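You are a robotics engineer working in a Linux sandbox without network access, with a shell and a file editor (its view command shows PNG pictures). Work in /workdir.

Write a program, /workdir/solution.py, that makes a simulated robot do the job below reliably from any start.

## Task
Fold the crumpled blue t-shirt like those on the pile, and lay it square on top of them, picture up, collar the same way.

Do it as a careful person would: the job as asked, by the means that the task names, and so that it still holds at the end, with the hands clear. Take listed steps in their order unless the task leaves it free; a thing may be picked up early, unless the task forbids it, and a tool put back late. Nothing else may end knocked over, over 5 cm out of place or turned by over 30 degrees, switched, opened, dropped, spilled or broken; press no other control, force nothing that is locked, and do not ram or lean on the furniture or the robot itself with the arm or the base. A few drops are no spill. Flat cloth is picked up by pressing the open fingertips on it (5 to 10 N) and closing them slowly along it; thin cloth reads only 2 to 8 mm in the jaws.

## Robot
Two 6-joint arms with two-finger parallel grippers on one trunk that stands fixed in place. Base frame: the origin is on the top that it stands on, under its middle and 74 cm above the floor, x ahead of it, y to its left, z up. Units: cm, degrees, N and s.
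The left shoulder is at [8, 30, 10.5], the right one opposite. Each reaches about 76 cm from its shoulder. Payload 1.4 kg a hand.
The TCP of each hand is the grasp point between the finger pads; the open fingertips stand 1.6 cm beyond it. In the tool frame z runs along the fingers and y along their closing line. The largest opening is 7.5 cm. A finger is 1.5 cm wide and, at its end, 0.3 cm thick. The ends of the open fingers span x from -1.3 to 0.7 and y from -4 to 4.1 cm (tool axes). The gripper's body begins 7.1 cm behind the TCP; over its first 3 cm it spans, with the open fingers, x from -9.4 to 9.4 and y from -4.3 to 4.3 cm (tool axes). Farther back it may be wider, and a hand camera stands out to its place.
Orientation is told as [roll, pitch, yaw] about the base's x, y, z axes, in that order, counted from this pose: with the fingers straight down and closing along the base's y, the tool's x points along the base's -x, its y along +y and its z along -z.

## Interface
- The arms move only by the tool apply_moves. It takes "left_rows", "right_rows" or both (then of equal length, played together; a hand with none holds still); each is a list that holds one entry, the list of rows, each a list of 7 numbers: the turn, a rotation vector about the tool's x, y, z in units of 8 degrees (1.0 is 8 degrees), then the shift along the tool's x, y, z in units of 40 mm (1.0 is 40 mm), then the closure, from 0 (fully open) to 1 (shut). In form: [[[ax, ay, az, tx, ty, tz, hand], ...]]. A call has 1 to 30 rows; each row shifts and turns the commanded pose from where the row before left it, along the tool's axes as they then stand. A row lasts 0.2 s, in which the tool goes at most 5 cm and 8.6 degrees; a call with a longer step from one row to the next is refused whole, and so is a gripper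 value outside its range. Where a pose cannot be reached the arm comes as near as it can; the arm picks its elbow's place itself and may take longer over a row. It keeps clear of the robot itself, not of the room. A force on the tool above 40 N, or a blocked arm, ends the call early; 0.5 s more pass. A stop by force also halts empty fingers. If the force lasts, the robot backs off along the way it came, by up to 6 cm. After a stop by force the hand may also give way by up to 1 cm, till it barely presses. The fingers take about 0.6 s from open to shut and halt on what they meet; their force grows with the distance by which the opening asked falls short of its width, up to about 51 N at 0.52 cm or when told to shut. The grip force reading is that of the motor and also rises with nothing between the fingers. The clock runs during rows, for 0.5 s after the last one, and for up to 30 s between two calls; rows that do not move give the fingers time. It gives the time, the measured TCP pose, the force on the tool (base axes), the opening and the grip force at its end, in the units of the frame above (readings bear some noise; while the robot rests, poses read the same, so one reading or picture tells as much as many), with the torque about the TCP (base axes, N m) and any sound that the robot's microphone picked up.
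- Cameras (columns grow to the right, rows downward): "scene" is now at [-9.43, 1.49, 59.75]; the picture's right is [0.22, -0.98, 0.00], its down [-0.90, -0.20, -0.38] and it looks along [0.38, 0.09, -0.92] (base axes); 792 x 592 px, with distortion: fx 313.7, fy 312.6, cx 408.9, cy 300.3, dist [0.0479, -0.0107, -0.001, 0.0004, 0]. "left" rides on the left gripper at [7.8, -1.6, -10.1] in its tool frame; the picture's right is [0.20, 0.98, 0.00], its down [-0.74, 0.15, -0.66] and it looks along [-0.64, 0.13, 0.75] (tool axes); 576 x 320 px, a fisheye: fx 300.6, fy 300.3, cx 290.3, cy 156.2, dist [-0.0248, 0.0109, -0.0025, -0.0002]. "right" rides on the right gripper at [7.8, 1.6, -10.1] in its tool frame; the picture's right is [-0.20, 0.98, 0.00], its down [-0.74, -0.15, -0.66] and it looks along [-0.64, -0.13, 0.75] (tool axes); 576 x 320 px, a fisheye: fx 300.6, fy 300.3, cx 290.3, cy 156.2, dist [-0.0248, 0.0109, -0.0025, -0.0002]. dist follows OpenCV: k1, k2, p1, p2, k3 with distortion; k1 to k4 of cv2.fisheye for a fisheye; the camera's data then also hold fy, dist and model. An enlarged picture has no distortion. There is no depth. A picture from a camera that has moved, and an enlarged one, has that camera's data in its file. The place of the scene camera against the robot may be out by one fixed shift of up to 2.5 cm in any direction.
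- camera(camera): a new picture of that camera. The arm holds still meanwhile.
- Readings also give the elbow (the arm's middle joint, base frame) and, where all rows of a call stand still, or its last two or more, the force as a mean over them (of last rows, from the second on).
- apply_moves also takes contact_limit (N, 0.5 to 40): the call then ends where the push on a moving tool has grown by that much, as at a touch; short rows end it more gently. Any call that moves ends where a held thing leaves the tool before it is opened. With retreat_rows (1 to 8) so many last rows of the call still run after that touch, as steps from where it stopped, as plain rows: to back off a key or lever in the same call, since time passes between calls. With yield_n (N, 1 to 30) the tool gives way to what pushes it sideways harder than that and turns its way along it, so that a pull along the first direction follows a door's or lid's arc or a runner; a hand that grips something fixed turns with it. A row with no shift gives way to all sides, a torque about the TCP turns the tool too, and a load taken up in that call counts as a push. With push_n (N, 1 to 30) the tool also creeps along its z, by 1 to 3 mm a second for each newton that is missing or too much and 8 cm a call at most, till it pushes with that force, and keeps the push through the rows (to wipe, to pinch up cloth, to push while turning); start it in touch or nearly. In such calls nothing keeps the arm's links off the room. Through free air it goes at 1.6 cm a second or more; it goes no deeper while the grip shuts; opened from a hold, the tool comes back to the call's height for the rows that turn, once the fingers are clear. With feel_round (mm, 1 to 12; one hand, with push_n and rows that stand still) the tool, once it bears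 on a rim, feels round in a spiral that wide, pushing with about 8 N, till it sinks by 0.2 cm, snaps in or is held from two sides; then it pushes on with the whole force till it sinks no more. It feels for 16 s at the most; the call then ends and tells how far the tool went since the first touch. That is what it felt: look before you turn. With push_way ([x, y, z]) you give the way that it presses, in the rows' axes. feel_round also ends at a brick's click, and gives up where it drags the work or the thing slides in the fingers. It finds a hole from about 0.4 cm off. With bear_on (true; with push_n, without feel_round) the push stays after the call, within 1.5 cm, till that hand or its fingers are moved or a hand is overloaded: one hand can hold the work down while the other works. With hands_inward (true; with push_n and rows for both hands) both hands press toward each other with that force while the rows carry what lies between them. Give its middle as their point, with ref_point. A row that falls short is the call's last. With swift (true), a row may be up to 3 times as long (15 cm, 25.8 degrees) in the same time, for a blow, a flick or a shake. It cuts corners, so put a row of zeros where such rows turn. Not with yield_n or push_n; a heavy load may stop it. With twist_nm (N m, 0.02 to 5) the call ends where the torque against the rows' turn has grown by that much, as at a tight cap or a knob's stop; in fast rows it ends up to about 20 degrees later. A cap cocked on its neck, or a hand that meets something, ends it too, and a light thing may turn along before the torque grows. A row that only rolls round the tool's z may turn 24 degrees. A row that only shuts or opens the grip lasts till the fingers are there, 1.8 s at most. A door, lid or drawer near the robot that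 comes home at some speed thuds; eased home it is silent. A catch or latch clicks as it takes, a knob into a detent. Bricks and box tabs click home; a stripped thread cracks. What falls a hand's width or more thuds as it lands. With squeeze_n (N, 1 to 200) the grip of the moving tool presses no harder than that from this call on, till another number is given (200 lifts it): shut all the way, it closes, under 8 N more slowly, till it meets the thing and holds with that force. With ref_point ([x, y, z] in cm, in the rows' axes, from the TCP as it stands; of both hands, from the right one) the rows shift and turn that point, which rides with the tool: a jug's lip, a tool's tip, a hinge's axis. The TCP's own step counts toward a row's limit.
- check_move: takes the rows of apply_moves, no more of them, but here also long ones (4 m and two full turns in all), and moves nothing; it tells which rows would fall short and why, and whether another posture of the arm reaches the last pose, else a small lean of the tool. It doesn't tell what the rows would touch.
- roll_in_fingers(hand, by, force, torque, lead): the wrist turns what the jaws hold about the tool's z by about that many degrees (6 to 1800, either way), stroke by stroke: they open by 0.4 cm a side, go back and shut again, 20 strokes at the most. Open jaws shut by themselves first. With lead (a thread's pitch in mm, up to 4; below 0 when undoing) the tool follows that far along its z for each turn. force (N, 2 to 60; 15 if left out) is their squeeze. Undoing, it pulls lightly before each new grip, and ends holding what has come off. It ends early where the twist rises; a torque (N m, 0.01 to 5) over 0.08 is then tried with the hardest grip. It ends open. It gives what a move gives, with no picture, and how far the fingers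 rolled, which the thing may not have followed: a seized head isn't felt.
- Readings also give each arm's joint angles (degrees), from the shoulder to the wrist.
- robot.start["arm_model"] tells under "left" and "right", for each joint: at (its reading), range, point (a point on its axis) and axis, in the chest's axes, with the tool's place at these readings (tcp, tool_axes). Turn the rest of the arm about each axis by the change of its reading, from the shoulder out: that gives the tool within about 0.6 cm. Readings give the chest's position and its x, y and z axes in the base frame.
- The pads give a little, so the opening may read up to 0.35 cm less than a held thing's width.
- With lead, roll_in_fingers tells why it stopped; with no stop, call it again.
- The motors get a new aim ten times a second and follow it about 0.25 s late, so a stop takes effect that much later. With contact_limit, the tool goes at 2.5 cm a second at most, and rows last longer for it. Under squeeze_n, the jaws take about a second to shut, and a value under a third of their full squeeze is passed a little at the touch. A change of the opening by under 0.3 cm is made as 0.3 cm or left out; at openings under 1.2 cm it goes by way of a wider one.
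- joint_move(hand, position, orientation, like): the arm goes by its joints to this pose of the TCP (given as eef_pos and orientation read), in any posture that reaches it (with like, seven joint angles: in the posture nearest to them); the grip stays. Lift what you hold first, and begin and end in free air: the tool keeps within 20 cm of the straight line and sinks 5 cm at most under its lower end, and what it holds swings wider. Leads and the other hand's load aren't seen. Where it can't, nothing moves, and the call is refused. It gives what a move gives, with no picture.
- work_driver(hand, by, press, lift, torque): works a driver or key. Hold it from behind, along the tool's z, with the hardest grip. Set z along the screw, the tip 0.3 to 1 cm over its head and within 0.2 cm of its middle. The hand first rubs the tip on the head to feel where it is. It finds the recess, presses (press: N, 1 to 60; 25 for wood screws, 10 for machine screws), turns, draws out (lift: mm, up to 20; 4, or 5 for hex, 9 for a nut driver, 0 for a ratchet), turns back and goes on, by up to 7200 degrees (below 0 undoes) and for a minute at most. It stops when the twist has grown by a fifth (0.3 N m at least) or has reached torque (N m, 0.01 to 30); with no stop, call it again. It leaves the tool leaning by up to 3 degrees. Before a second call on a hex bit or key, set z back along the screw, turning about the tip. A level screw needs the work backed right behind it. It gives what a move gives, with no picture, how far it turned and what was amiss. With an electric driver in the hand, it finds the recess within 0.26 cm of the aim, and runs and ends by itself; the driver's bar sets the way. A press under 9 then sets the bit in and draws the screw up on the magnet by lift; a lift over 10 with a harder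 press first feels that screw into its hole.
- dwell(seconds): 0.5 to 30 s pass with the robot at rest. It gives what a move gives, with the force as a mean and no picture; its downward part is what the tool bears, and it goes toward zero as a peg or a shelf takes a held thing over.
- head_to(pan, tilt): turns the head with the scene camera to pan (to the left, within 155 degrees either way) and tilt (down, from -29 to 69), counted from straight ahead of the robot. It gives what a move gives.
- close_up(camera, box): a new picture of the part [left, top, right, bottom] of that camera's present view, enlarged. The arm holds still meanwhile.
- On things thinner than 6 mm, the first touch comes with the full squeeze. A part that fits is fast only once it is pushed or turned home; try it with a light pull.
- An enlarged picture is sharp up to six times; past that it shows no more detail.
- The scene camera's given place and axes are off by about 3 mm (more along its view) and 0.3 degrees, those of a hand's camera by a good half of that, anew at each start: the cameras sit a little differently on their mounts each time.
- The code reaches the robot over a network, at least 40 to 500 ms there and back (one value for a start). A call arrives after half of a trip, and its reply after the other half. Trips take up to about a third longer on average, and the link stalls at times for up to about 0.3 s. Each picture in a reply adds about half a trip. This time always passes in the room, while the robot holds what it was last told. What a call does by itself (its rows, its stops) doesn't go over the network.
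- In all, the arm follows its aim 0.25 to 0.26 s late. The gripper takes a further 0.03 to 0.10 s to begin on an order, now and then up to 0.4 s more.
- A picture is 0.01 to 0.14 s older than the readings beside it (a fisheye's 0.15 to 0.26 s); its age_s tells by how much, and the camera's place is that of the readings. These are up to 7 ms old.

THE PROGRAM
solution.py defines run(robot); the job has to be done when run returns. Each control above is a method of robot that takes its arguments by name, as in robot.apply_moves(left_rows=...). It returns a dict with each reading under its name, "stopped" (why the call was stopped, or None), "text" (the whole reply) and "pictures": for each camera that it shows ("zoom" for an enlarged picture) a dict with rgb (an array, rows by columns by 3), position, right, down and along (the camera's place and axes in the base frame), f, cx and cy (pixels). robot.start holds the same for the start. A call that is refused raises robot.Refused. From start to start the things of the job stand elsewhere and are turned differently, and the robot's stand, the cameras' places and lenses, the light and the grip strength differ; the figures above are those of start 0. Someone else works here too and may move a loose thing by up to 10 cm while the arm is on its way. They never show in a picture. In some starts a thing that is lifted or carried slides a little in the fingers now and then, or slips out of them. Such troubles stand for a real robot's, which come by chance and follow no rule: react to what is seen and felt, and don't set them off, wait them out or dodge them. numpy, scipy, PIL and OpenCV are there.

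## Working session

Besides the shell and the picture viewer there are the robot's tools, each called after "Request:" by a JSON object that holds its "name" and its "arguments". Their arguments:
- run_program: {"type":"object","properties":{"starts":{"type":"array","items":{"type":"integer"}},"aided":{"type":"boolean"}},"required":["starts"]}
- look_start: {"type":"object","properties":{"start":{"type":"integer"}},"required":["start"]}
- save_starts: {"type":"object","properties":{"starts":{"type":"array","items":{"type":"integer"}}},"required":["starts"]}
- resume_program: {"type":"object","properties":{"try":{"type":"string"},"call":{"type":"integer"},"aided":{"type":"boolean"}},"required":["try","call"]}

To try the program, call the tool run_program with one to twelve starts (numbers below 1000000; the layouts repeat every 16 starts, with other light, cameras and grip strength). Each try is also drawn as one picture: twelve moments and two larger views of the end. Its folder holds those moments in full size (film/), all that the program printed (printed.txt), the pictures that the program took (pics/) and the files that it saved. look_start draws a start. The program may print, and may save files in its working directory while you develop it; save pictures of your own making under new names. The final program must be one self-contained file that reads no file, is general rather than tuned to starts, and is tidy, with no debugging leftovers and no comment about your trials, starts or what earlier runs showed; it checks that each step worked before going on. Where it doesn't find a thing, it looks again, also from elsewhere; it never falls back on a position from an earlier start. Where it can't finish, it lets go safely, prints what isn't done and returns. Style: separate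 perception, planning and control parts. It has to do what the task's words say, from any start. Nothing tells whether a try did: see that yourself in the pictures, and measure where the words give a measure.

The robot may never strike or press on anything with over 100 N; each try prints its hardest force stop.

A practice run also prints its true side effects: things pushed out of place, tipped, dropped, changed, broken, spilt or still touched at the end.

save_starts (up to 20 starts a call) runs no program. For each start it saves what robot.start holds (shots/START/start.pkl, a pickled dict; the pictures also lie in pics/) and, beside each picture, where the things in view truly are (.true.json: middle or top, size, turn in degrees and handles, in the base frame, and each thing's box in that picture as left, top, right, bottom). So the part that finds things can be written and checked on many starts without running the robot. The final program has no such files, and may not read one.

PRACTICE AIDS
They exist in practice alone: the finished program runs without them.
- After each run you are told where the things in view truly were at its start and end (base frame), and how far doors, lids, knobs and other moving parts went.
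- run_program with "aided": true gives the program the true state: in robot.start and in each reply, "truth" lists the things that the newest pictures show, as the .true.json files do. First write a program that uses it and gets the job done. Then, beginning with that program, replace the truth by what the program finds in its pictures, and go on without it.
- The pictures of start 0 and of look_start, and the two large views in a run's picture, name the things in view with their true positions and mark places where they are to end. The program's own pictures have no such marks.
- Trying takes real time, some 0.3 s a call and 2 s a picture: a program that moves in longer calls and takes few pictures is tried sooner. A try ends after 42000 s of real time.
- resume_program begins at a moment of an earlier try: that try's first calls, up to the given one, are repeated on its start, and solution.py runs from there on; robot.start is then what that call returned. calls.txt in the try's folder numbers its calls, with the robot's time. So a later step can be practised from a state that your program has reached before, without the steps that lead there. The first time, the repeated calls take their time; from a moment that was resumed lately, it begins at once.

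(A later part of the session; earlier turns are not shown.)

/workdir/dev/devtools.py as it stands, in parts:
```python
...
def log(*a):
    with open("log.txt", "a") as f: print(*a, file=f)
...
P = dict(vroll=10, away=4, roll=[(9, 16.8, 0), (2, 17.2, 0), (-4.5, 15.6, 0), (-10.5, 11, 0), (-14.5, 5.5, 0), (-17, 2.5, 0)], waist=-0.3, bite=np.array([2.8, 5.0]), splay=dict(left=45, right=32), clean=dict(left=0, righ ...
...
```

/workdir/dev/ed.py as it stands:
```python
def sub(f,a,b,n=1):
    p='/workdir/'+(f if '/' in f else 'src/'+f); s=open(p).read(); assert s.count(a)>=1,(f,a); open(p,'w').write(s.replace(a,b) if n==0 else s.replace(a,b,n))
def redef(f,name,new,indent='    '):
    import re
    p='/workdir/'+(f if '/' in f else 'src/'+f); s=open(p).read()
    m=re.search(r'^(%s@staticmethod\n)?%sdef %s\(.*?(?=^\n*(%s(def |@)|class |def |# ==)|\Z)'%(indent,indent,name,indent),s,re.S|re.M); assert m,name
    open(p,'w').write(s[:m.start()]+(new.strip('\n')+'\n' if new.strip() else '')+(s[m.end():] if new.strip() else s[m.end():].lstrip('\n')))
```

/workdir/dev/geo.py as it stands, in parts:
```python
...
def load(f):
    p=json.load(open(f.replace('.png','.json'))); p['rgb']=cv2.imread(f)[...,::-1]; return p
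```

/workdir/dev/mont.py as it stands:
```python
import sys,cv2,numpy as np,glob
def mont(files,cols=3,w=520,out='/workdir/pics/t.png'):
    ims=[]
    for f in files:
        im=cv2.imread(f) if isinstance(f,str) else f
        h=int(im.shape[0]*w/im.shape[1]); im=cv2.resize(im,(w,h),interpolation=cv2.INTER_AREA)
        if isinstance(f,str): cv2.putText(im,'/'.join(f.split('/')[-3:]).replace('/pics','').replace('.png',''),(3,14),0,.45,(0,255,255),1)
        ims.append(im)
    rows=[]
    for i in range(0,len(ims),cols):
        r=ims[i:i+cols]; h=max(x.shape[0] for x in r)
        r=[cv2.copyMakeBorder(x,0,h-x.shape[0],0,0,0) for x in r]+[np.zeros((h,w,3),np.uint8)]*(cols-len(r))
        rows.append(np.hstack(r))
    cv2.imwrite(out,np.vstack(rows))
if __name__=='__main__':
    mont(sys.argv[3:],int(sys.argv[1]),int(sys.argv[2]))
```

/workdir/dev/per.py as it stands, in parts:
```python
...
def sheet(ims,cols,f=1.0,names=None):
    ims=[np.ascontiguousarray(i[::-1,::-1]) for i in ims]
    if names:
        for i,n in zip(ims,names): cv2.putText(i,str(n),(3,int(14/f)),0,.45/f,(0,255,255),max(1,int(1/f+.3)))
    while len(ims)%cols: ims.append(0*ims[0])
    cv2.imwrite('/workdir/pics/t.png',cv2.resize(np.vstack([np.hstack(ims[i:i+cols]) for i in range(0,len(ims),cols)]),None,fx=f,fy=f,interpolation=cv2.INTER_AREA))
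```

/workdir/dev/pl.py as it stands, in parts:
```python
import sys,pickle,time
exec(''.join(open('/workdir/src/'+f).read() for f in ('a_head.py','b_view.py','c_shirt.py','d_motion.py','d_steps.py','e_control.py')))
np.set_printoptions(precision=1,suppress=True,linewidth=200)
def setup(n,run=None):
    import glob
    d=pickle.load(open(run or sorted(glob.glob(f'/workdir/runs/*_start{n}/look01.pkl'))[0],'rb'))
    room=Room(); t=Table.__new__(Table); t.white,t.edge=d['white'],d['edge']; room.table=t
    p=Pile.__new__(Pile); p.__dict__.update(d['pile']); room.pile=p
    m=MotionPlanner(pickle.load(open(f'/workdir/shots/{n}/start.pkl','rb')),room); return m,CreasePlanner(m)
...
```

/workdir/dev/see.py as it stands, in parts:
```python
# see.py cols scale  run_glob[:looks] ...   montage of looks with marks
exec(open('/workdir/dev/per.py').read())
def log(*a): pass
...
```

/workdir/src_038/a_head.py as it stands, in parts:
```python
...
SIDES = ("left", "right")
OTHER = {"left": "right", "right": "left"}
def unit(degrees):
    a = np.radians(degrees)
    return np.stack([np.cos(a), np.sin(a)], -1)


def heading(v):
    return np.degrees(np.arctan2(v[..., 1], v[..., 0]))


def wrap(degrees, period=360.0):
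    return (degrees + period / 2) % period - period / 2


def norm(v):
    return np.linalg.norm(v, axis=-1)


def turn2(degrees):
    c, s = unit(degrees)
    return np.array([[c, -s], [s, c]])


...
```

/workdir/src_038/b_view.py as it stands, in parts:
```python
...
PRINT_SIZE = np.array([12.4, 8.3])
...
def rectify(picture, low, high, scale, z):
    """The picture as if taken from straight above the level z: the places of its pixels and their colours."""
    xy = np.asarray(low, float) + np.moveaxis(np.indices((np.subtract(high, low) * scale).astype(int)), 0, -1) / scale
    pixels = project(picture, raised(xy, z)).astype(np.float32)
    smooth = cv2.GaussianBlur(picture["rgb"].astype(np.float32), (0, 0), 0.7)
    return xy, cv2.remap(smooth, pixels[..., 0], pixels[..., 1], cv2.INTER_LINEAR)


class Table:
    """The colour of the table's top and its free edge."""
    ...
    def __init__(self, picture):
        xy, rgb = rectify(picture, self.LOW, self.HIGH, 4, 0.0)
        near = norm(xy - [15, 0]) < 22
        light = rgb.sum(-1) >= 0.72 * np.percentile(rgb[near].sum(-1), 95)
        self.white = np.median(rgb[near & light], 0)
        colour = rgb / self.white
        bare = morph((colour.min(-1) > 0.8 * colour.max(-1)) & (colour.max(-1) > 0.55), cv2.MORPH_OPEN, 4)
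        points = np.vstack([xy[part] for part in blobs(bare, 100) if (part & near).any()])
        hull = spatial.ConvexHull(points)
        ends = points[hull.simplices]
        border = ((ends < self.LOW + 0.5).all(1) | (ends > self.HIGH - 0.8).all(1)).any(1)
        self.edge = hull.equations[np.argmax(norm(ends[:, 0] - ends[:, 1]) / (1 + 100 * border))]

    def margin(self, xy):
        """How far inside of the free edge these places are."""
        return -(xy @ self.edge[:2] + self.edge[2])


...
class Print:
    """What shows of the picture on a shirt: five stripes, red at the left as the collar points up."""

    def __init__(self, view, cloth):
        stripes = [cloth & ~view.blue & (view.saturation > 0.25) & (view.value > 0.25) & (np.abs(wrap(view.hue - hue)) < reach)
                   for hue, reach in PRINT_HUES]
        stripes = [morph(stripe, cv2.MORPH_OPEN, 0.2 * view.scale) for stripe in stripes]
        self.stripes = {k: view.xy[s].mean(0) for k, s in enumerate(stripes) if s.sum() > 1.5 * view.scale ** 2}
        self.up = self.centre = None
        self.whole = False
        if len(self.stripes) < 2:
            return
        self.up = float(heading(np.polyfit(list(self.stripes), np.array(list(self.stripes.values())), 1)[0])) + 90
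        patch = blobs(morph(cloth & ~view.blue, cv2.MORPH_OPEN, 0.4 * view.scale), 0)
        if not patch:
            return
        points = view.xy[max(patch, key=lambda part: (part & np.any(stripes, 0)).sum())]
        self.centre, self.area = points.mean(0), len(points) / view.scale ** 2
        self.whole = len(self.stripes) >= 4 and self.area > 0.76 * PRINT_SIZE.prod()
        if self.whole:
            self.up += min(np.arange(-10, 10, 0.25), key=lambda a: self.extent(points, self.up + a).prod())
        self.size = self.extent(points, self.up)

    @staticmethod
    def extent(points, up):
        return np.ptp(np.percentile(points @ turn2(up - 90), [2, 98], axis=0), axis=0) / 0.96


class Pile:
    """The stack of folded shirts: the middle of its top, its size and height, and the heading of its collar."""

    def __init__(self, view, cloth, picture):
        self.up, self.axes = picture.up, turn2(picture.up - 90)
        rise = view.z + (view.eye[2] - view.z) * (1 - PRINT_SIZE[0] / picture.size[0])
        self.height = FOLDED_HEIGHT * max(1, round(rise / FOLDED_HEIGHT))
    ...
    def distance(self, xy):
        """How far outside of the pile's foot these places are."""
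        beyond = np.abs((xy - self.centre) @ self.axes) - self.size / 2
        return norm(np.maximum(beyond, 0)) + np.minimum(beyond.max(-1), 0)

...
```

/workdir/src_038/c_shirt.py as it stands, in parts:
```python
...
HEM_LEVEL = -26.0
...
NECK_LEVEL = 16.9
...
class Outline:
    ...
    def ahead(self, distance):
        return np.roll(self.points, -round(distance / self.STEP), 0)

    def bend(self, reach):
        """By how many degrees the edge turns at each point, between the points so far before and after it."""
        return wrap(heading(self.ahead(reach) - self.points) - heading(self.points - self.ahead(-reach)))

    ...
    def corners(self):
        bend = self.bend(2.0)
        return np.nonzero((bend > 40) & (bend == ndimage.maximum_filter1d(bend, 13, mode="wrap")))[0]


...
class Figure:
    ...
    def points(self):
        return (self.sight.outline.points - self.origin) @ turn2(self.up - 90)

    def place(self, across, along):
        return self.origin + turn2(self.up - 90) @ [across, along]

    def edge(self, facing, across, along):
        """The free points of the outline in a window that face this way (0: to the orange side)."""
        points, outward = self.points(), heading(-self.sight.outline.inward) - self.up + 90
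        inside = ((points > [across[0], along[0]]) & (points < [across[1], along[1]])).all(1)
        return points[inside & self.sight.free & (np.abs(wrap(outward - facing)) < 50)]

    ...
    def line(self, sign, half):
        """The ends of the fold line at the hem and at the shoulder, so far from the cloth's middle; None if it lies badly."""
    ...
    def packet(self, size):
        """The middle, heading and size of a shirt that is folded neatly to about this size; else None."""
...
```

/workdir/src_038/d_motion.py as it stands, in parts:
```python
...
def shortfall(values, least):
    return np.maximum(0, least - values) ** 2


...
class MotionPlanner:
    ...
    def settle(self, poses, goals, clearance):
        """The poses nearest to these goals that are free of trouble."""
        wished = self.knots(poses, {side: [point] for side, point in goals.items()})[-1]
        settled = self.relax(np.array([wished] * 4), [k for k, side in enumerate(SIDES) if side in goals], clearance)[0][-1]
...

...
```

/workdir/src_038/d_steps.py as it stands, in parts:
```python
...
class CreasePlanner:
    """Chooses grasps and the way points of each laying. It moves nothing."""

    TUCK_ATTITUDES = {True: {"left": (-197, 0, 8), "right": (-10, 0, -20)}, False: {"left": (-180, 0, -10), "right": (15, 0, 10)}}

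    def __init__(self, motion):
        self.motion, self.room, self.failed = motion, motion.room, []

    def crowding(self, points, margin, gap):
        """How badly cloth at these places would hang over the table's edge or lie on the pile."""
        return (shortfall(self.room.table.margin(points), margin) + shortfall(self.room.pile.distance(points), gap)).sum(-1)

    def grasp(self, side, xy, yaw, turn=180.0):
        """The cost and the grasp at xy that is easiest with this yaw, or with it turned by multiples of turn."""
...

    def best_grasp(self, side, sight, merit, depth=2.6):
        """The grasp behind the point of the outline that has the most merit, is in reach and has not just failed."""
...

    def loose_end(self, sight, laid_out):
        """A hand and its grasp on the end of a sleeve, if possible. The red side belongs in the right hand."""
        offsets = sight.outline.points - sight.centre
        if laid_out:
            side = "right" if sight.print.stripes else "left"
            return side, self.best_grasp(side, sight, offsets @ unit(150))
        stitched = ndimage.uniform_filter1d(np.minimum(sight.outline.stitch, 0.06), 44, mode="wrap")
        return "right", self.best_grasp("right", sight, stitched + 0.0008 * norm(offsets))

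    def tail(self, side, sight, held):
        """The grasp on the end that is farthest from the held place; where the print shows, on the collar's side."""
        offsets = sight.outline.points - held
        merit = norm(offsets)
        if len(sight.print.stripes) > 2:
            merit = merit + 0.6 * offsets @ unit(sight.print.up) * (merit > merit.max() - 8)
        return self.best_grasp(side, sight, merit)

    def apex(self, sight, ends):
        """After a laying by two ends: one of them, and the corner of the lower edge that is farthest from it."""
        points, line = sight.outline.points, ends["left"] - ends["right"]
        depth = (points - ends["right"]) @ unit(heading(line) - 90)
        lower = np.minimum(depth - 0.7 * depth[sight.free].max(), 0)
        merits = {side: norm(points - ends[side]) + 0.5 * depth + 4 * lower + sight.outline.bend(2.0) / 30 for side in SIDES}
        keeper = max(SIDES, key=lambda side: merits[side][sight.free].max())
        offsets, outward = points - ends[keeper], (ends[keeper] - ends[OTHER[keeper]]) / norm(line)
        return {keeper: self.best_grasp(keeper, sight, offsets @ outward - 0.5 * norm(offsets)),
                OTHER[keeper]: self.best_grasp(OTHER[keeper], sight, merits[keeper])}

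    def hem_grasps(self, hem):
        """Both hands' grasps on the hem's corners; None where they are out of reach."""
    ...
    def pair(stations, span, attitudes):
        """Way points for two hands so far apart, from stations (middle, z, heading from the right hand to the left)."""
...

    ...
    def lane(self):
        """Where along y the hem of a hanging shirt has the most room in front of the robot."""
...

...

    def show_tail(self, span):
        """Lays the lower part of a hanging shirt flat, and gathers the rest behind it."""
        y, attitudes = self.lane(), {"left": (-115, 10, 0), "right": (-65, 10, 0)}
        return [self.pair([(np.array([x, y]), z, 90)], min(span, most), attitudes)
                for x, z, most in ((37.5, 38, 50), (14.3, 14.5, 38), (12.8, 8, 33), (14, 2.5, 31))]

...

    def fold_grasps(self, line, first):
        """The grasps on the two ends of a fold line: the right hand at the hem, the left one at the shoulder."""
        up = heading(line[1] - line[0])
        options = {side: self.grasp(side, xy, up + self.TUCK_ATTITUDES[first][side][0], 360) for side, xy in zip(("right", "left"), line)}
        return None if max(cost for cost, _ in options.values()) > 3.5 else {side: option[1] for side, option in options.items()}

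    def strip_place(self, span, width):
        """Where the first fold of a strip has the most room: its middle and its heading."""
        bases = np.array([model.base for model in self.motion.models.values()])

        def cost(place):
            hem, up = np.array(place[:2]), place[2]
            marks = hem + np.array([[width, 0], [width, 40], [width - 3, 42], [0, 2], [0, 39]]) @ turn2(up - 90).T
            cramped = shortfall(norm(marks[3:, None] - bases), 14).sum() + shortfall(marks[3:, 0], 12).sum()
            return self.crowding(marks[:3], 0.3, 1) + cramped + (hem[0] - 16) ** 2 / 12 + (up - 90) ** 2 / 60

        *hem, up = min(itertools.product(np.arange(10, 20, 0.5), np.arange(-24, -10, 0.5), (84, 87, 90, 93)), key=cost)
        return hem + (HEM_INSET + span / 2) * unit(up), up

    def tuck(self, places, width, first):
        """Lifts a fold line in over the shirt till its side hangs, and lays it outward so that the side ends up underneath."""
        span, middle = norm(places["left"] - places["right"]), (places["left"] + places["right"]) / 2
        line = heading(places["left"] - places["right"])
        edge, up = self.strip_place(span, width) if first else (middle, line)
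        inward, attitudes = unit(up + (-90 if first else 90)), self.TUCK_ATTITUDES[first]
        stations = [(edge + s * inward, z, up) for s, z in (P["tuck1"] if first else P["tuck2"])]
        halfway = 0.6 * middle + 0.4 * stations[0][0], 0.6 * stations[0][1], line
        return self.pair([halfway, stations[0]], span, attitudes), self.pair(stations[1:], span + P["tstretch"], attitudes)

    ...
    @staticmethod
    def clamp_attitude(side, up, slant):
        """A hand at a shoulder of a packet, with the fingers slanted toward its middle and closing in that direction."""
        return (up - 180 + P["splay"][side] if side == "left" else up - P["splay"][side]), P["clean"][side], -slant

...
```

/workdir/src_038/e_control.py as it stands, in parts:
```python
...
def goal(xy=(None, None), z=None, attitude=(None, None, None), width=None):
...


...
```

View /workdir/pics/t.png

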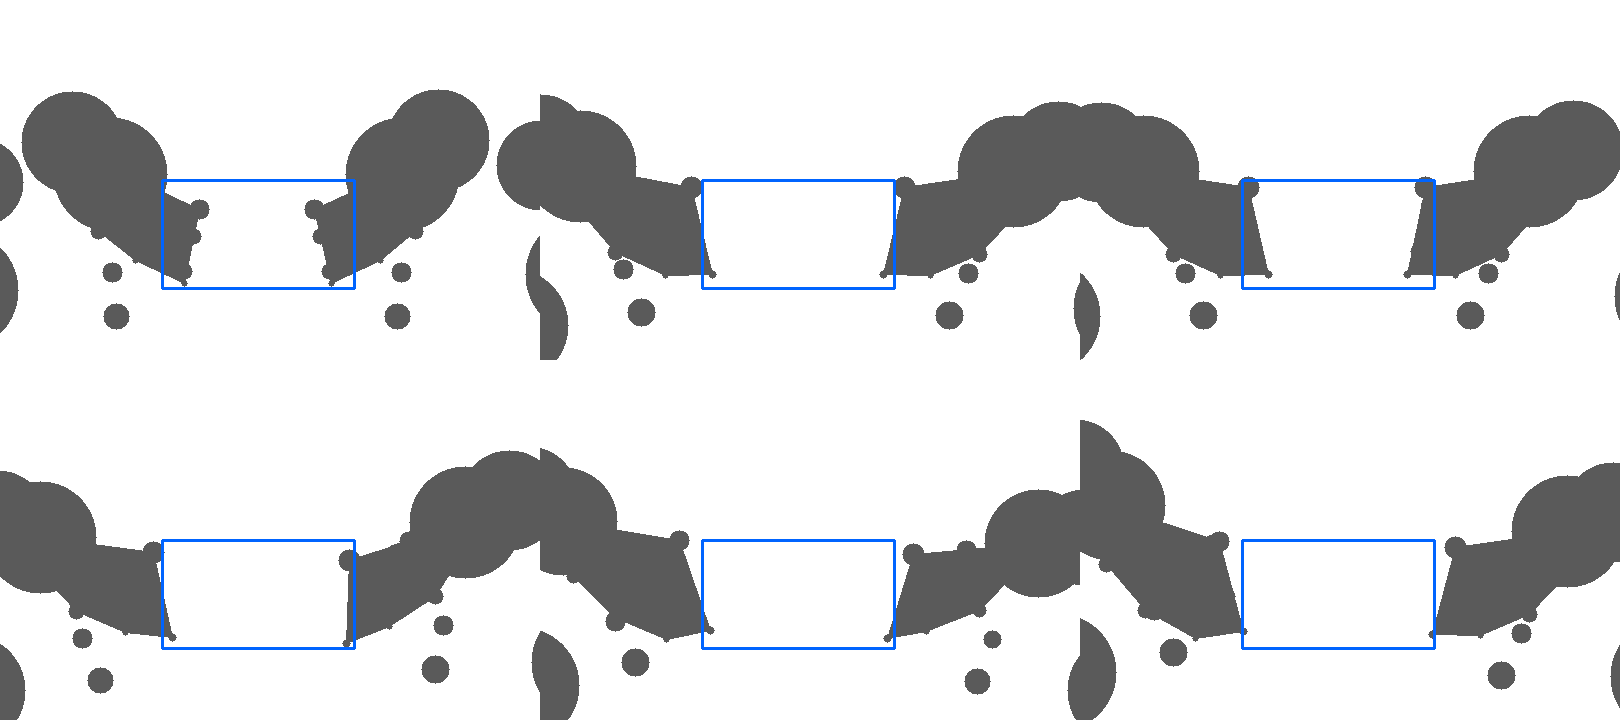

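```bash
cd /workdir; cat > /tmp/e.py <<'E'
exec(open('/workdir/dev/ed.py').read())
# ---- perception
redef('c_shirt.py','hem','''
    def hem(self, whole=True):
        """The right and left end of a straight, stitched edge on the far side. A whole hem shows both of its square corners."""
        outline, found = self.outline, []
        for first, last in itertools.permutations(outline.corners(), 2):
            stretch = (first + np.arange((last - first) % len(outline.points) + 1)) % len(outline.points)
            ends = outline.points[[first, last]]
            chord, inward = norm(ends[1] - ends[0]), heading(ends[1] - ends[0]) + 90
            bow = np.abs((outline.points[stretch] - ends[0]) @ unit(inward)).max()
            if not (24 < chord < 33.5 and len(stretch) * outline.STEP < 1.055 * chord and bow < 2.6 and abs(wrap(inward - 180)) < 25):
                continue
            flanks = heading(np.array([outline.ahead(-3.5)[first], outline.ahead(3.5)[last]]) - ends)
            square = chord > 27.5 and np.abs(wrap(flanks - inward)).max() < 30 and self.free[stretch].all()
            if (square or not whole) and np.minimum(outline.stitch[stretch] / 0.035, 1).mean() > 0.25:
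                found.append((chord, ends))
        return max(found, key=lambda edge: edge[0])[1] if found else None
''')
sub('b_view.py','self.area > 0.76 * PRINT_SIZE.prod()','self.area > 0.7 * PRINT_SIZE.prod()')
# ---- planning
redef('d_steps.py','loose_end','''
    def loose_end(self, sight, laid_out):
        """A hand and its grasp on a sleeve's end, or on the near end of a laid-out hem. The red side belongs in the right hand."""
        offsets = sight.outline.points - sight.centre
        if laid_out:
            side = "right" if sight.print.stripes else "left"
            return side, self.best_grasp(side, sight, offsets @ unit(-135))
        stitched = ndimage.uniform_filter1d(np.minimum(sight.outline.stitch, 0.06), 44, mode="wrap")
        return "right", self.best_grasp("right", sight, stitched + 0.0008 * norm(offsets))
''')
redef('d_steps.py','tail','''
    def tail(self, side, sight, held):
        """The grasp on the end that is farthest from the held place."""
        return self.best_grasp(side, sight, norm(sight.outline.points - held))

    @staticmethod
    def depth(sight, ends):
        """How far each point of the outline lies beyond the line between the ends that the shirt was laid by."""
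        return np.where(sight.free, (sight.outline.points - ends["right"]) @ unit(heading(ends["left"] - ends["right"]) - 90), 0)

    def apex_merit(self, sight, ends, keeper):
        """Is largest at the corner of the lower edge that is farthest from the keeper's end."""
        depth = self.depth(sight, ends)
        lower = np.minimum(depth - 0.7 * depth.max(), 0)
        return norm(sight.outline.points - ends[keeper]) + 0.5 * depth + 4 * lower + sight.outline.bend(2.0) / 30

    def keeper(self, sight, ends):
        """The hand whose end is to be kept, while the other one takes a corner of the lower edge."""
        return max(SIDES, key=lambda side: self.apex_merit(sight, ends, side).max())
''')
redef('d_steps.py','apex','''
    def apex(self, sight, ends, held):
        """The grasps on the keeper's end, unless that is still held, and on the corner that is farthest from it."""
        keeper = held[0] if held else self.keeper(sight, ends)
        grasps = {OTHER[keeper]: self.best_grasp(OTHER[keeper], sight, self.apex_merit(sight, ends, keeper))}
        if not held:
            offsets, outward = sight.outline.points - ends[keeper], unit(heading(ends[keeper] - ends[OTHER[keeper]]))
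            grasps[keeper] = self.best_grasp(keeper, sight, offsets @ outward - 0.5 * norm(offsets))
        return grasps
''')
redef('d_steps.py','show_tail','''
    def show_tail(self, span, lower):
        """Lays the lower part of a hanging shirt flat, the farther out the lower the hands start, and gathers the rest behind it."""
        y, hanging, aside = self.lane(), {"left": (-115, 10, 0), "right": (-65, 10, 0)}, {"left": (-95, 8, -15), "right": (-85, 8, 15)}
        ways = [self.pair([(np.array([x, y]), z, 90)], min(span, most), attitudes) for x, z, most, attitudes in (
            (37.5, 38 - lower, 50, hanging), (14.3, 14.5 - lower, 38, hanging), (13, 8 - lower / 2, 35, aside), (13.5, 2.5, 35, aside))]
        return {side: [way[side][0] for way in ways] for side in SIDES}
''')
redef('d_steps.py','fold_grasps','''
    def fold_grasps(self, line, first):
        """The grasps on a fold line: the right hand at the hem, clear of the table's edge, the left one at the shoulder, clear of the pile."""
        up, inset = heading(line[1] - line[0]), np.arange(0, 4.1, 0.25)[:, None]
        hem, shoulder = line[0] + inset * unit(up), line[1] - inset * unit(up)
        hem = hem[np.argmin(shortfall(self.room.table.margin(hem), self.EDGE_GAP) + 0.01 * inset[:, 0])]
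        shoulder = shoulder[np.argmin(shortfall(self.room.pile.distance(shoulder), self.PILE_GAP) + 0.01 * inset[:, 0])]
        options = {side: self.grasp(side, xy, up + self.TUCK_ATTITUDES[first][side][0], 360) for side, xy in (("right", hem), ("left", shoulder))}
        if max(cost for cost, _ in options.values()) > 3.5 or self.room.pile.distance(shoulder) < self.PILE_GAP - 1:
            return None
        return {side: option[1] for side, option in options.items()}
''')
redef('d_steps.py','strip_place','''
    def strip_place(self, span, width):
        """Where the first fold of a strip leaves the most room for the second one: its middle and its heading."""
        bases = np.array([model.base for model in self.motion.models.values()])

        def cost(place):
            middle, up = np.array(place[:2]), place[2]
            *near, hem, shoulder = middle + (np.array([[0, -0.5], [0, 0.5], [1, -0.5], [0.9, 0.5]]) * [width, span]) @ turn2(up - 90).T
            cramped = shortfall(norm(np.array(near)[:, None] - bases), 14.5).sum() + 2 * shortfall(np.array(near)[:, 0], 14).sum()
            tight = 2 * shortfall(self.room.table.margin(hem), self.EDGE_GAP + 0.5) + shortfall(self.room.pile.distance(shoulder), self.PILE_GAP + 0.5)
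            return cramped + tight + ((middle - [17, 3]) ** 2).sum() / 30 + (up - 90) ** 2 / 30

        *middle, up = min(itertools.product(np.arange(11, 20, 0.5), np.arange(-4, 8, 0.5), (87, 90, 93)), key=cost)
        return np.array(middle), up
''')
sub('d_steps.py','''    TUCK_ATTITUDES =''','''    EDGE_GAP, PILE_GAP = 2.0, 4.2
    TUCK_ATTITUDES =''')
sub('d_steps.py','''        return self.pair([halfway, stations[0]], span, attitudes), self.pair(stations[1:], span + P["tstretch"], attitudes)''',
'''        return self.pair([halfway, stations[0]], span, attitudes), self.pair(stations[1:], span + P["tstretch"], attitudes), -inward''')
redef('d_steps.py','clamp_attitude','''
    @staticmethod
    def clamp_attitude(side, up, slant):
        """A hand at one side of a packet, closing across it, with the fingers slanted toward its middle."""
        return (up - 180, 15, -slant) if side == "left" else (up, 0, -slant)
''')
redef('d_steps.py','clamps','''
    @staticmethod
    def bite(packet, deeper):
        """Where the fingertips are to hold all layers of a packet, from its middle: at its sides, short of the hem and the shoulders."""
        length = packet.size[1]
        return np.array([P["half"] - deeper, min(length - 2.5, NECK_LEVEL - HEM_LEVEL - length) - P["along"] - deeper - length / 2])

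    def clamps(self, packet, bite):
        return {side: (packet.centre + turn2(packet.up - 90) @ (bite * [sign, 1]), self.clamp_attitude(side, packet.up, P["slant"][side]))
                for side, sign in (("left", 1), ("right", -1))}
''')
redef('d_steps.py','stack','''
    def stack(self, packet, bite, shift):
        """Lifts a packet by its open end, and lays it on the pile from the fold on, shifted in the pile's axes."""
        pile, drop = self.room.pile, packet.size[1] / 2 + bite[1]
        centre, up = pile.centre + pile.axes @ shift, packet.up + wrap(pile.up - packet.up)

        def station(centre, up, s, z, slants):
            return {side: goal(centre + turn2(up - 90) @ [sign * (bite[0] + P["widen"]), bite[1] + s], z, self.clamp_attitude(side, up, slant))
                    for side, sign, slant in zip(SIDES, (1, -1), slants)}

        lift = [station(packet.centre, packet.up, -3, 10, (15, 45)), station(packet.centre, packet.up, -8, drop + 5.5, (5, 45))]
        carry = [station(centre, up, 3.5 - drop, pile.height + drop + 2, (-10, 55))]
        lay = [station(centre, up, s, pile.height + z, slants)
               for s, z, slants in ((5 - drop, drop - 2, (0, 50)), (-3.5, 5.5, (8, 48)), (0, P["low"], (20, 45)))]
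        return [{side: [stop[side] for stop in part] for side in SIDES} for part in (lift, carry, lay)]
''')
E
python3 /tmp/e.py; cat > /tmp/sp.py <<'E'
exec(open('/workdir/dev/pl.py').read())
import re,json,glob
exec(re.search(r'^P = dict.*$',open('/workdir/dev/devtools.py').read(),re.M).group(0))
for n in range(16):
    fs=sorted(glob.glob(f'/workdir/runs/0[23][056]_start{n}/look01.pkl'))
    if not fs: print(n,'-'); continue
    m,c=setup(n,fs[-1]); span=38
    e,up=c.strip_place(span,17.0); A=turn2(up-90)
    w=c.pair([(e,1.2,up)],38,c.TUCK_ATTITUDES[True]); g={k:w[k][0][:6]+(1,) for k in SIDES}; poses={k:np.array(g[k],float) for k in SIDES}; p=m.settle(poses,g,1.4)
    print(n,e,up,f"margin {m.room.table.margin(e+A@[16.5,-18.8]):.1f} pile {m.room.pile.distance(e+A@[15.2,19.1]):.1f}",'edge',(-m.room.table.edge[2]*2**.5).round(1),m.room.pile.centre,(p['left']-poses['left'])[3:6].round(),(p['right']-poses['right'])[3:6].round())
E
python3 /tmp/sp.py
```

```text
0 [13.5  0.5] 90 margin 0.8 pile 2.2 edge 49.4 [43.  21.4] [-14.  -8.  -2.] [-10. -16.  -0.]
1 [15.   2.5] 87 margin 2.3 pile 4.5 edge 50.7 [46.6 25. ] [ 0. -9. -1.] [-4. -8. -0.]
2 [13.5  0.5] 90 margin 1.1 pile 2.3 edge 49.9 [43.  21.6] [-14.  -7.  -2.] [ -8. -17.  -0.]
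3 [15.  3.] 87 margin 1.9 pile 4.3 edge 49.8 [46.5 24.9] [ -0. -13.  -2.] [-3. -6. -0.]
4 [15.   3.5] 87 margin 2.2 pile 4.2 edge 49.7 [46.5 25.1] [  0. -16.  -3.] [-2. -5. -0.]
5 [15.  3.] 87 margin 2.0 pile 4.0 edge 50.1 [46.3 25.1] [ -0. -13.  -2.] [-3. -6.  0.]
6 [15.  3.] 87 margin 1.7 pile 4.0 edge 49.5 [46.6 25. ] [ -0. -13.  -2.] [-3. -7. -0.]
7 [15.   2.5] 87 margin 2.1 pile 4.2 edge 50.1 [46.2 25.1] [ -0. -10.  -1.] [-4. -8. -0.]
8 [18.5  7.5] 87 margin 2.8 pile 8.8 edge 50.0 [53.5 32.4] [ 12. -19.  -0.] [0. 0. 0.]
9 [18.5  7.5] 87 margin 2.5 pile 8.2 edge 49.8 [53.8 32.4] [ 12. -19.  -0.] [0. 0. 0.]
10 [18.5  7.5] 87 margin 2.8 pile 8.4 edge 50.2 [53.6 31.9] [ 12. -19.  -0.] [0. 0. 0.]
11 [16.5  1. ] 90 margin 3.7 pile 4.6 edge 51.5 [46.7 25. ] [0. 0. 0.] [ -6. -16.  -0.]
12 [18.5  7. ] 87 margin 3.0 pile 9.3 edge 50.3 [53.6 32.3] [ 10. -17.  -0.] [0. 0. 0.]
13 -
14 [17.   1.5] 90 margin 10.1 pile 4.5 edge 51.4 [46.8 25.2] [  1. -10.  -0.] [ -4. -13.   0.]
15 [15.  3.] 87 margin 2.1 pile 4.3 edge 50.0 [46.5 25.1] [ -0. -13.  -2.] [-3. -6. -0.]
```

```bash
cd /workdir; python3 - <<'E'
import pickle,glob,numpy as np
for n in range(16):
    for f in sorted(glob.glob(f'/workdir/runs/0[23][056]_start{n}/look01.pkl')):
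        e=pickle.load(open(f,'rb'))['edge']; print(f[14:26],np.degrees(np.arctan2(e[1],e[0])).round(1),e[2].round(1),end=' | ')
    print()
E
python3 dev/mont.py 3 600 runs/035_start11/pics/00[56]_zoom.png runs/030_start14/pics/006_zoom.png shots/14/pics/*scene.png shots/11/pics/*scene.png shots/13/pics/*scene.png
```

```text
026_start0/l -45.5 -35.0 | 030_start0/l -45.5 -35.0 | 035_start0/l -45.6 -34.9 | 
026_start1/l -45.8 -35.7 | 030_start1/l -45.8 -35.9 | 035_start1/l -45.7 -35.8 | 
026_start2/l -44.6 -35.3 | 030_start2/l -44.5 -35.3 | 035_start2/l -44.5 -35.3 | 
026_start3/l -45.3 -35.2 | 030_start3/l -45.1 -35.2 | 035_start3/l -45.3 -35.2 | 
026_start4/l -44.8 -35.2 | 030_start4/l -45.0 -35.2 | 035_start4/l -44.8 -35.2 | 
026_start5/l -44.5 -35.5 | 030_start5/l -44.3 -35.6 | 035_start5/l -44.5 -35.4 | 036_start5/l -44.5 -35.4 | 
026_start6/l -45.0 -35.0 | 
026_start7/l -47.2 -35.4 | 035_start7/l -47.2 -35.4 | 
026_start8/l -45.3 -35.3 | 030_start8/l -45.2 -35.3 | 035_start8/l -45.2 -35.3 | 
026_start9/l -44.9 -35.2 | 030_start9/l -44.9 -35.2 | 035_start9/l -44.9 -35.2 | 
026_start10/ -44.6 -35.5 | 030_start10/ -44.6 -35.5 | 
030_start11/ -57.6 -36.4 | 035_start11/ -57.6 -36.4 | 
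026_start12/ -46.5 -35.5 | 030_start12/ -46.6 -35.5 | 035_start12/ -46.6 -35.5 | 

030_start14/ -73.2 -36.4 | 
035_start15/ -45.3 -35.4 | [ WARN:0@0.006] global loadsave.cpp:275 findDecoder imread_('runs/035_start11/pics/00[56]_zoom.png'): can't open/read file: check file path/integrity
Traceback (most recent call last):
  File "/workdir/dev/mont.py", line 16, in <module>
    mont(sys.argv[3:],int(sys.argv[1]),int(sys.argv[2]))
    ~~~~^^^^^^^^^^^^^^^^^^^^^^^^^^^^^^^^^^^^^^^^^^^^^^^^
  File "/workdir/dev/mont.py", line 6, in mont
    h=int(im.shape[0]*w/im.shape[1]); im=cv2.resize(im,(w,h),interpolation=cv2.INTER_AREA)
          ^^^^^^^^
AttributeError: 'NoneType' object has no attribute 'shape'
```

View /workdir/pics/t.png

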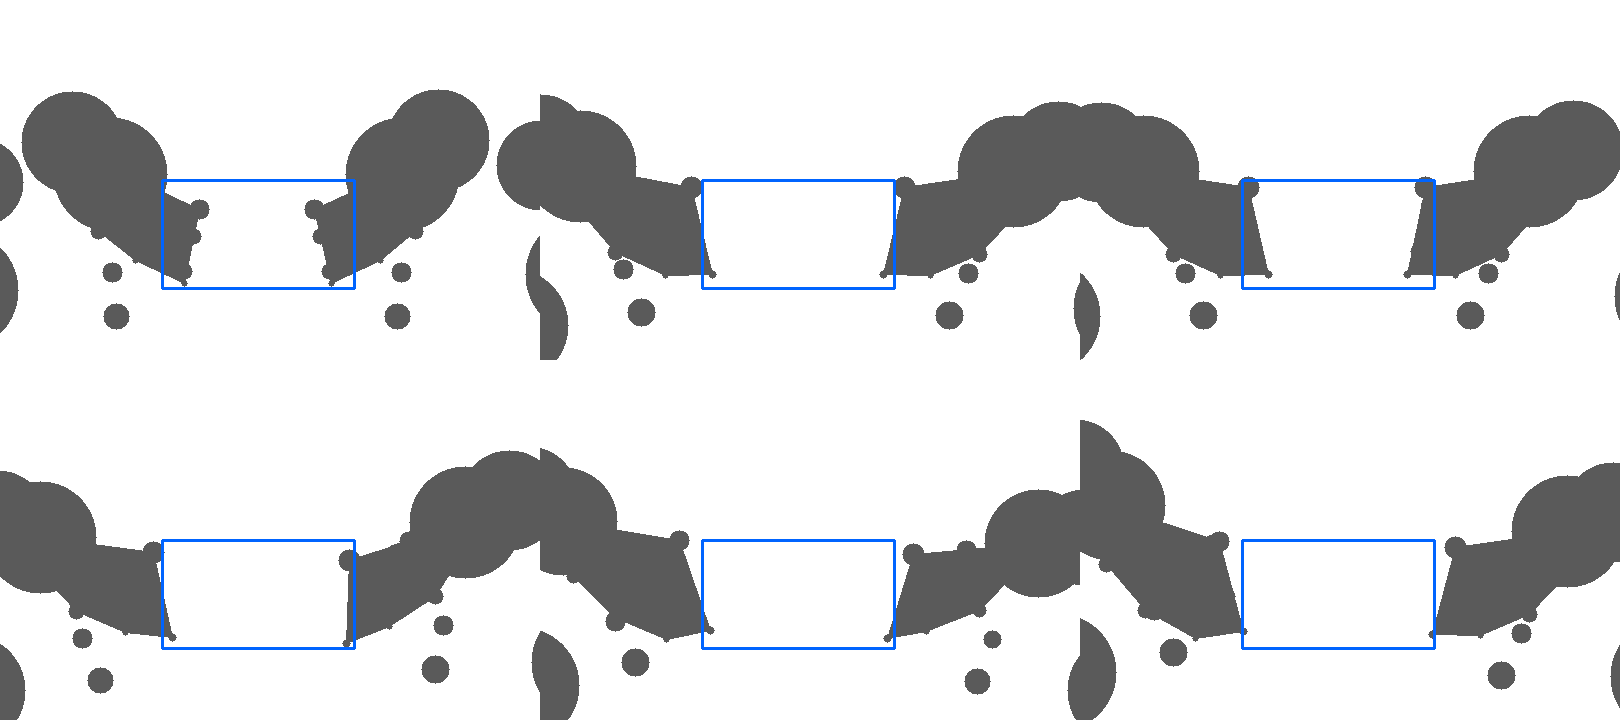

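```bash
cd /workdir; python3 dev/mont.py 3 600 $(ls runs/035_start11/pics/*zoom.png | sed -n 2p) $(ls runs/030_start14/pics/*zoom.png | sed -n 2p) $(ls runs/035_start7/pics/*zoom.png | sed -n 2p) shots/11/pics/*scene.png shots/14/pics/*scene.png shots/13/pics/*scene.png
```

```text
(no output)
```

View /workdir/pics/t.png

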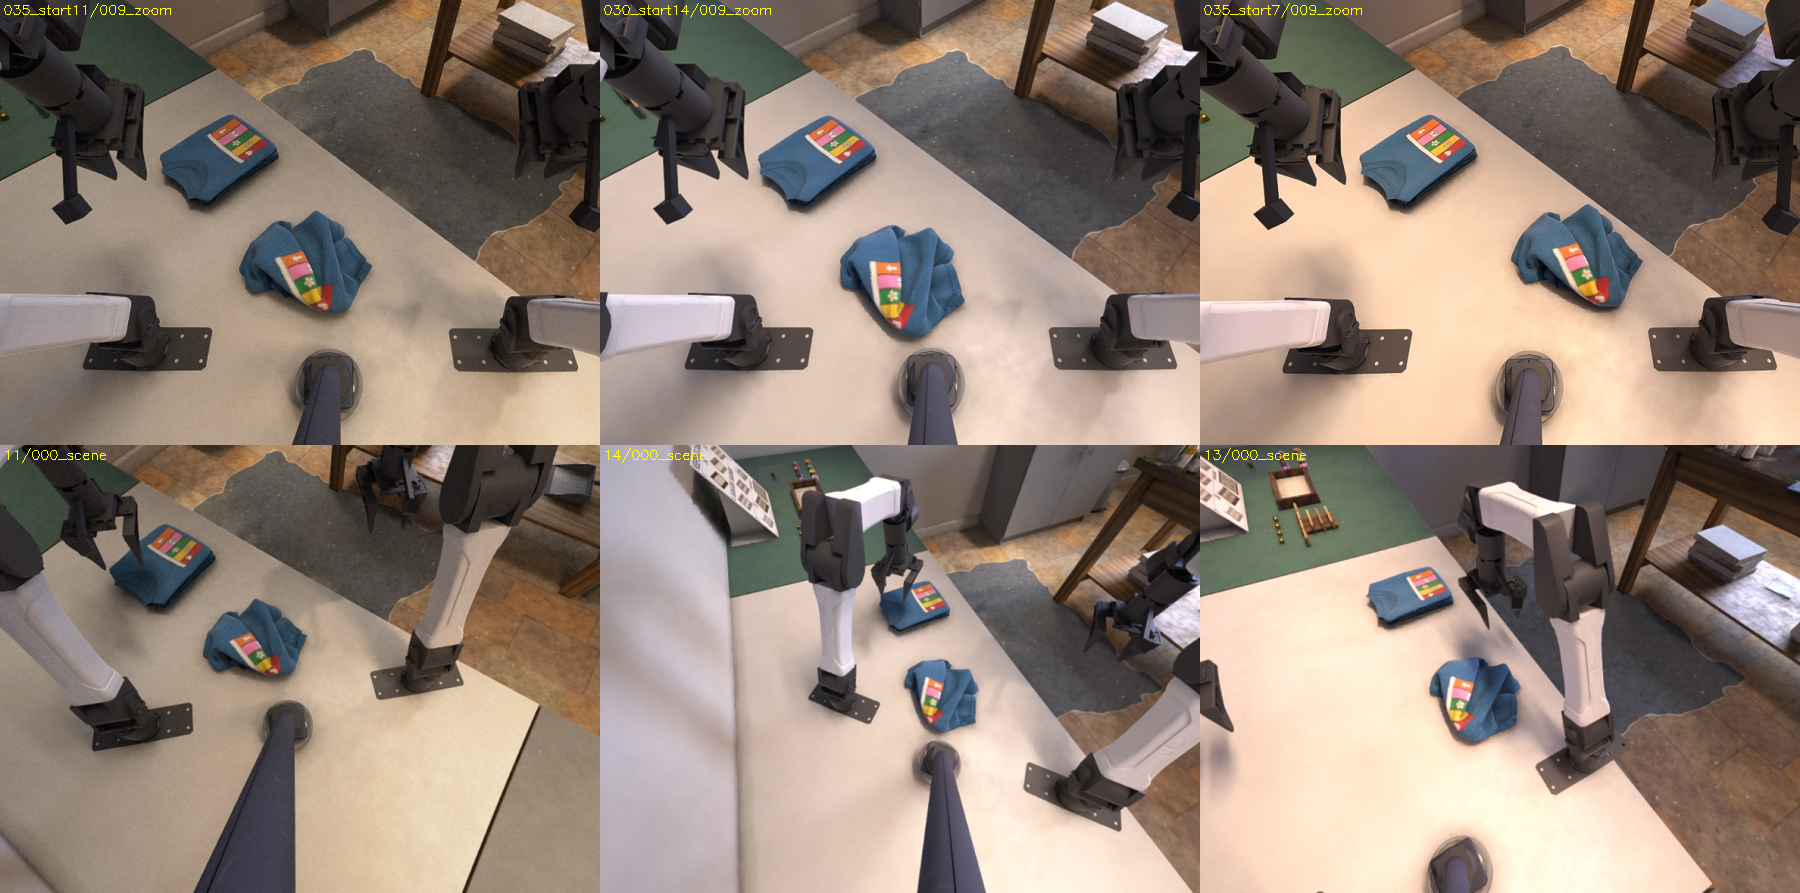

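```bash
cd /workdir; cat > /tmp/tb.py <<'E'
exec(open('/workdir/dev/per.py').read())
ims=[];names=[]
for n in range(16):
    fs=sorted(glob.glob(f'/workdir/runs/0[23][056]_start{n}/look01.pkl'))
    if not fs: continue
    pic=pickle.load(open([f for f in fs if '036' not in f][-1],'rb'))['pics'][0][0]
    t=Table(pic); xy,rgb=rectify(pic,t.LOW,t.HIGH,4,0.0)
    im=np.ascontiguousarray(np.clip(rgb[...,::-1]/t.white[::-1]*220,0,255).astype(np.uint8))
    if hasattr(Table,'last'): edge(im,Table.last,(0,255,0))
    im[np.abs(t.margin(xy))<0.15]=(0,0,255)
    ims.append(im); names.append(f"{n} {heading(t.edge[:2]):.1f} {t.edge[2]:.1f}")
sheet(ims,5,1.0,names)
E
sed -i 's/^        points = np.vstack(\[xy\[part\] for part in blobs(bare, 100)/        Table.last = bare\n&/' src/b_view.py; python3 /tmp/tb.py
```

```text
(no output)
```

View /workdir/pics/t.png

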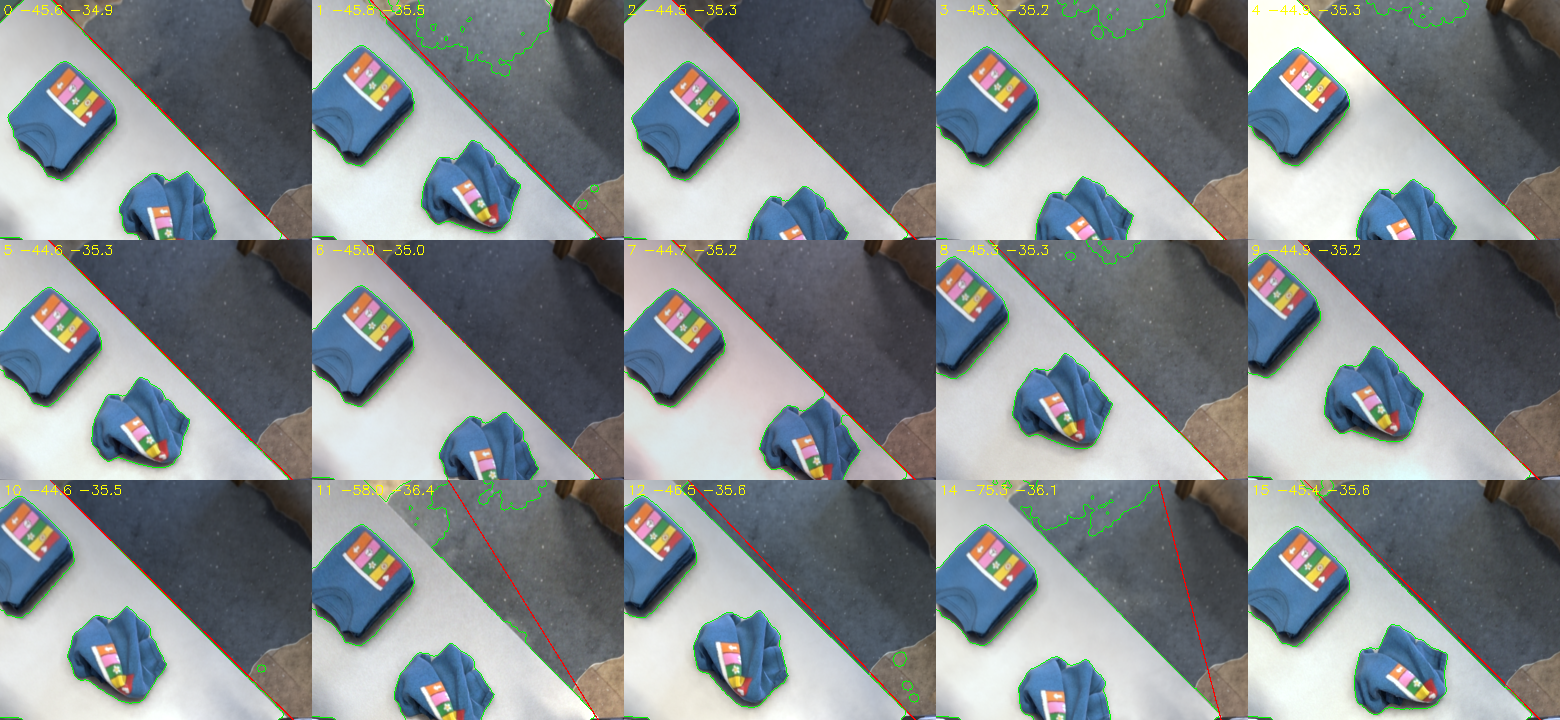

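```bash
cd /workdir; cat > /tmp/e.py <<'E'
exec(open('/workdir/dev/ed.py').read())
s=open('/workdir/src/b_view.py').read()
a=s.index("        colour = rgb / self.white\n"); b=s.index("    def margin(self, xy)")
s=s[:a]+'''        lightness = cv2.GaussianBlur((rgb / self.white).min(-1), (0, 0), 1.0)
        slope = np.stack(np.gradient(np.log(lightness + 0.1)), -1)
        rim = (norm(slope) > 0.03) & (ndimage.maximum_filter(lightness, 7) > 0.55) & (ndimage.minimum_filter(rgb.sum(-1), 9) > 0)
        points, outward, weight = xy[rim], heading(-slope[rim]), np.minimum(norm(slope[rim]), 0.15)

        def longest(facing):
            chosen = np.abs(wrap(outward - facing)) < 12
            votes, offsets = np.histogram(points[chosen] @ unit(facing), np.arange(5, 90, 0.1), weights=weight[chosen])
            votes = ndimage.gaussian_filter1d(votes.astype(float), 3)
            return votes.max(), facing, offsets[votes.argmax()] + 0.05

        _, facing, offset = max(longest(facing) for facing in np.arange(-180, 180, 0.5))
        self.edge = np.r_[unit(facing), -offset]

'''+s[b:]
open('/workdir/src/b_view.py','w').write(s)
E
python3 /tmp/e.py; time python3 /tmp/tb.py; python3 - <<'E'
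exec(open('/workdir/dev/per.py').read())
for n in (13,0,5):
    p=pickle.load(open(f'/workdir/shots/{n}/start.pkl','rb'))['pictures']['scene']; p={k:np.asarray(v) for k,v in p.items()}
    t=Table(p); print(n,heading(t.edge[:2]),t.edge[2])
E
```

```text
13 -90.0 -34.74999999999989
0 -45.5 -34.14999999999989
5 -44.5 -34.94999999999989
real	0m2.636s
user	0m2.729s
sys	0m0.089s
```

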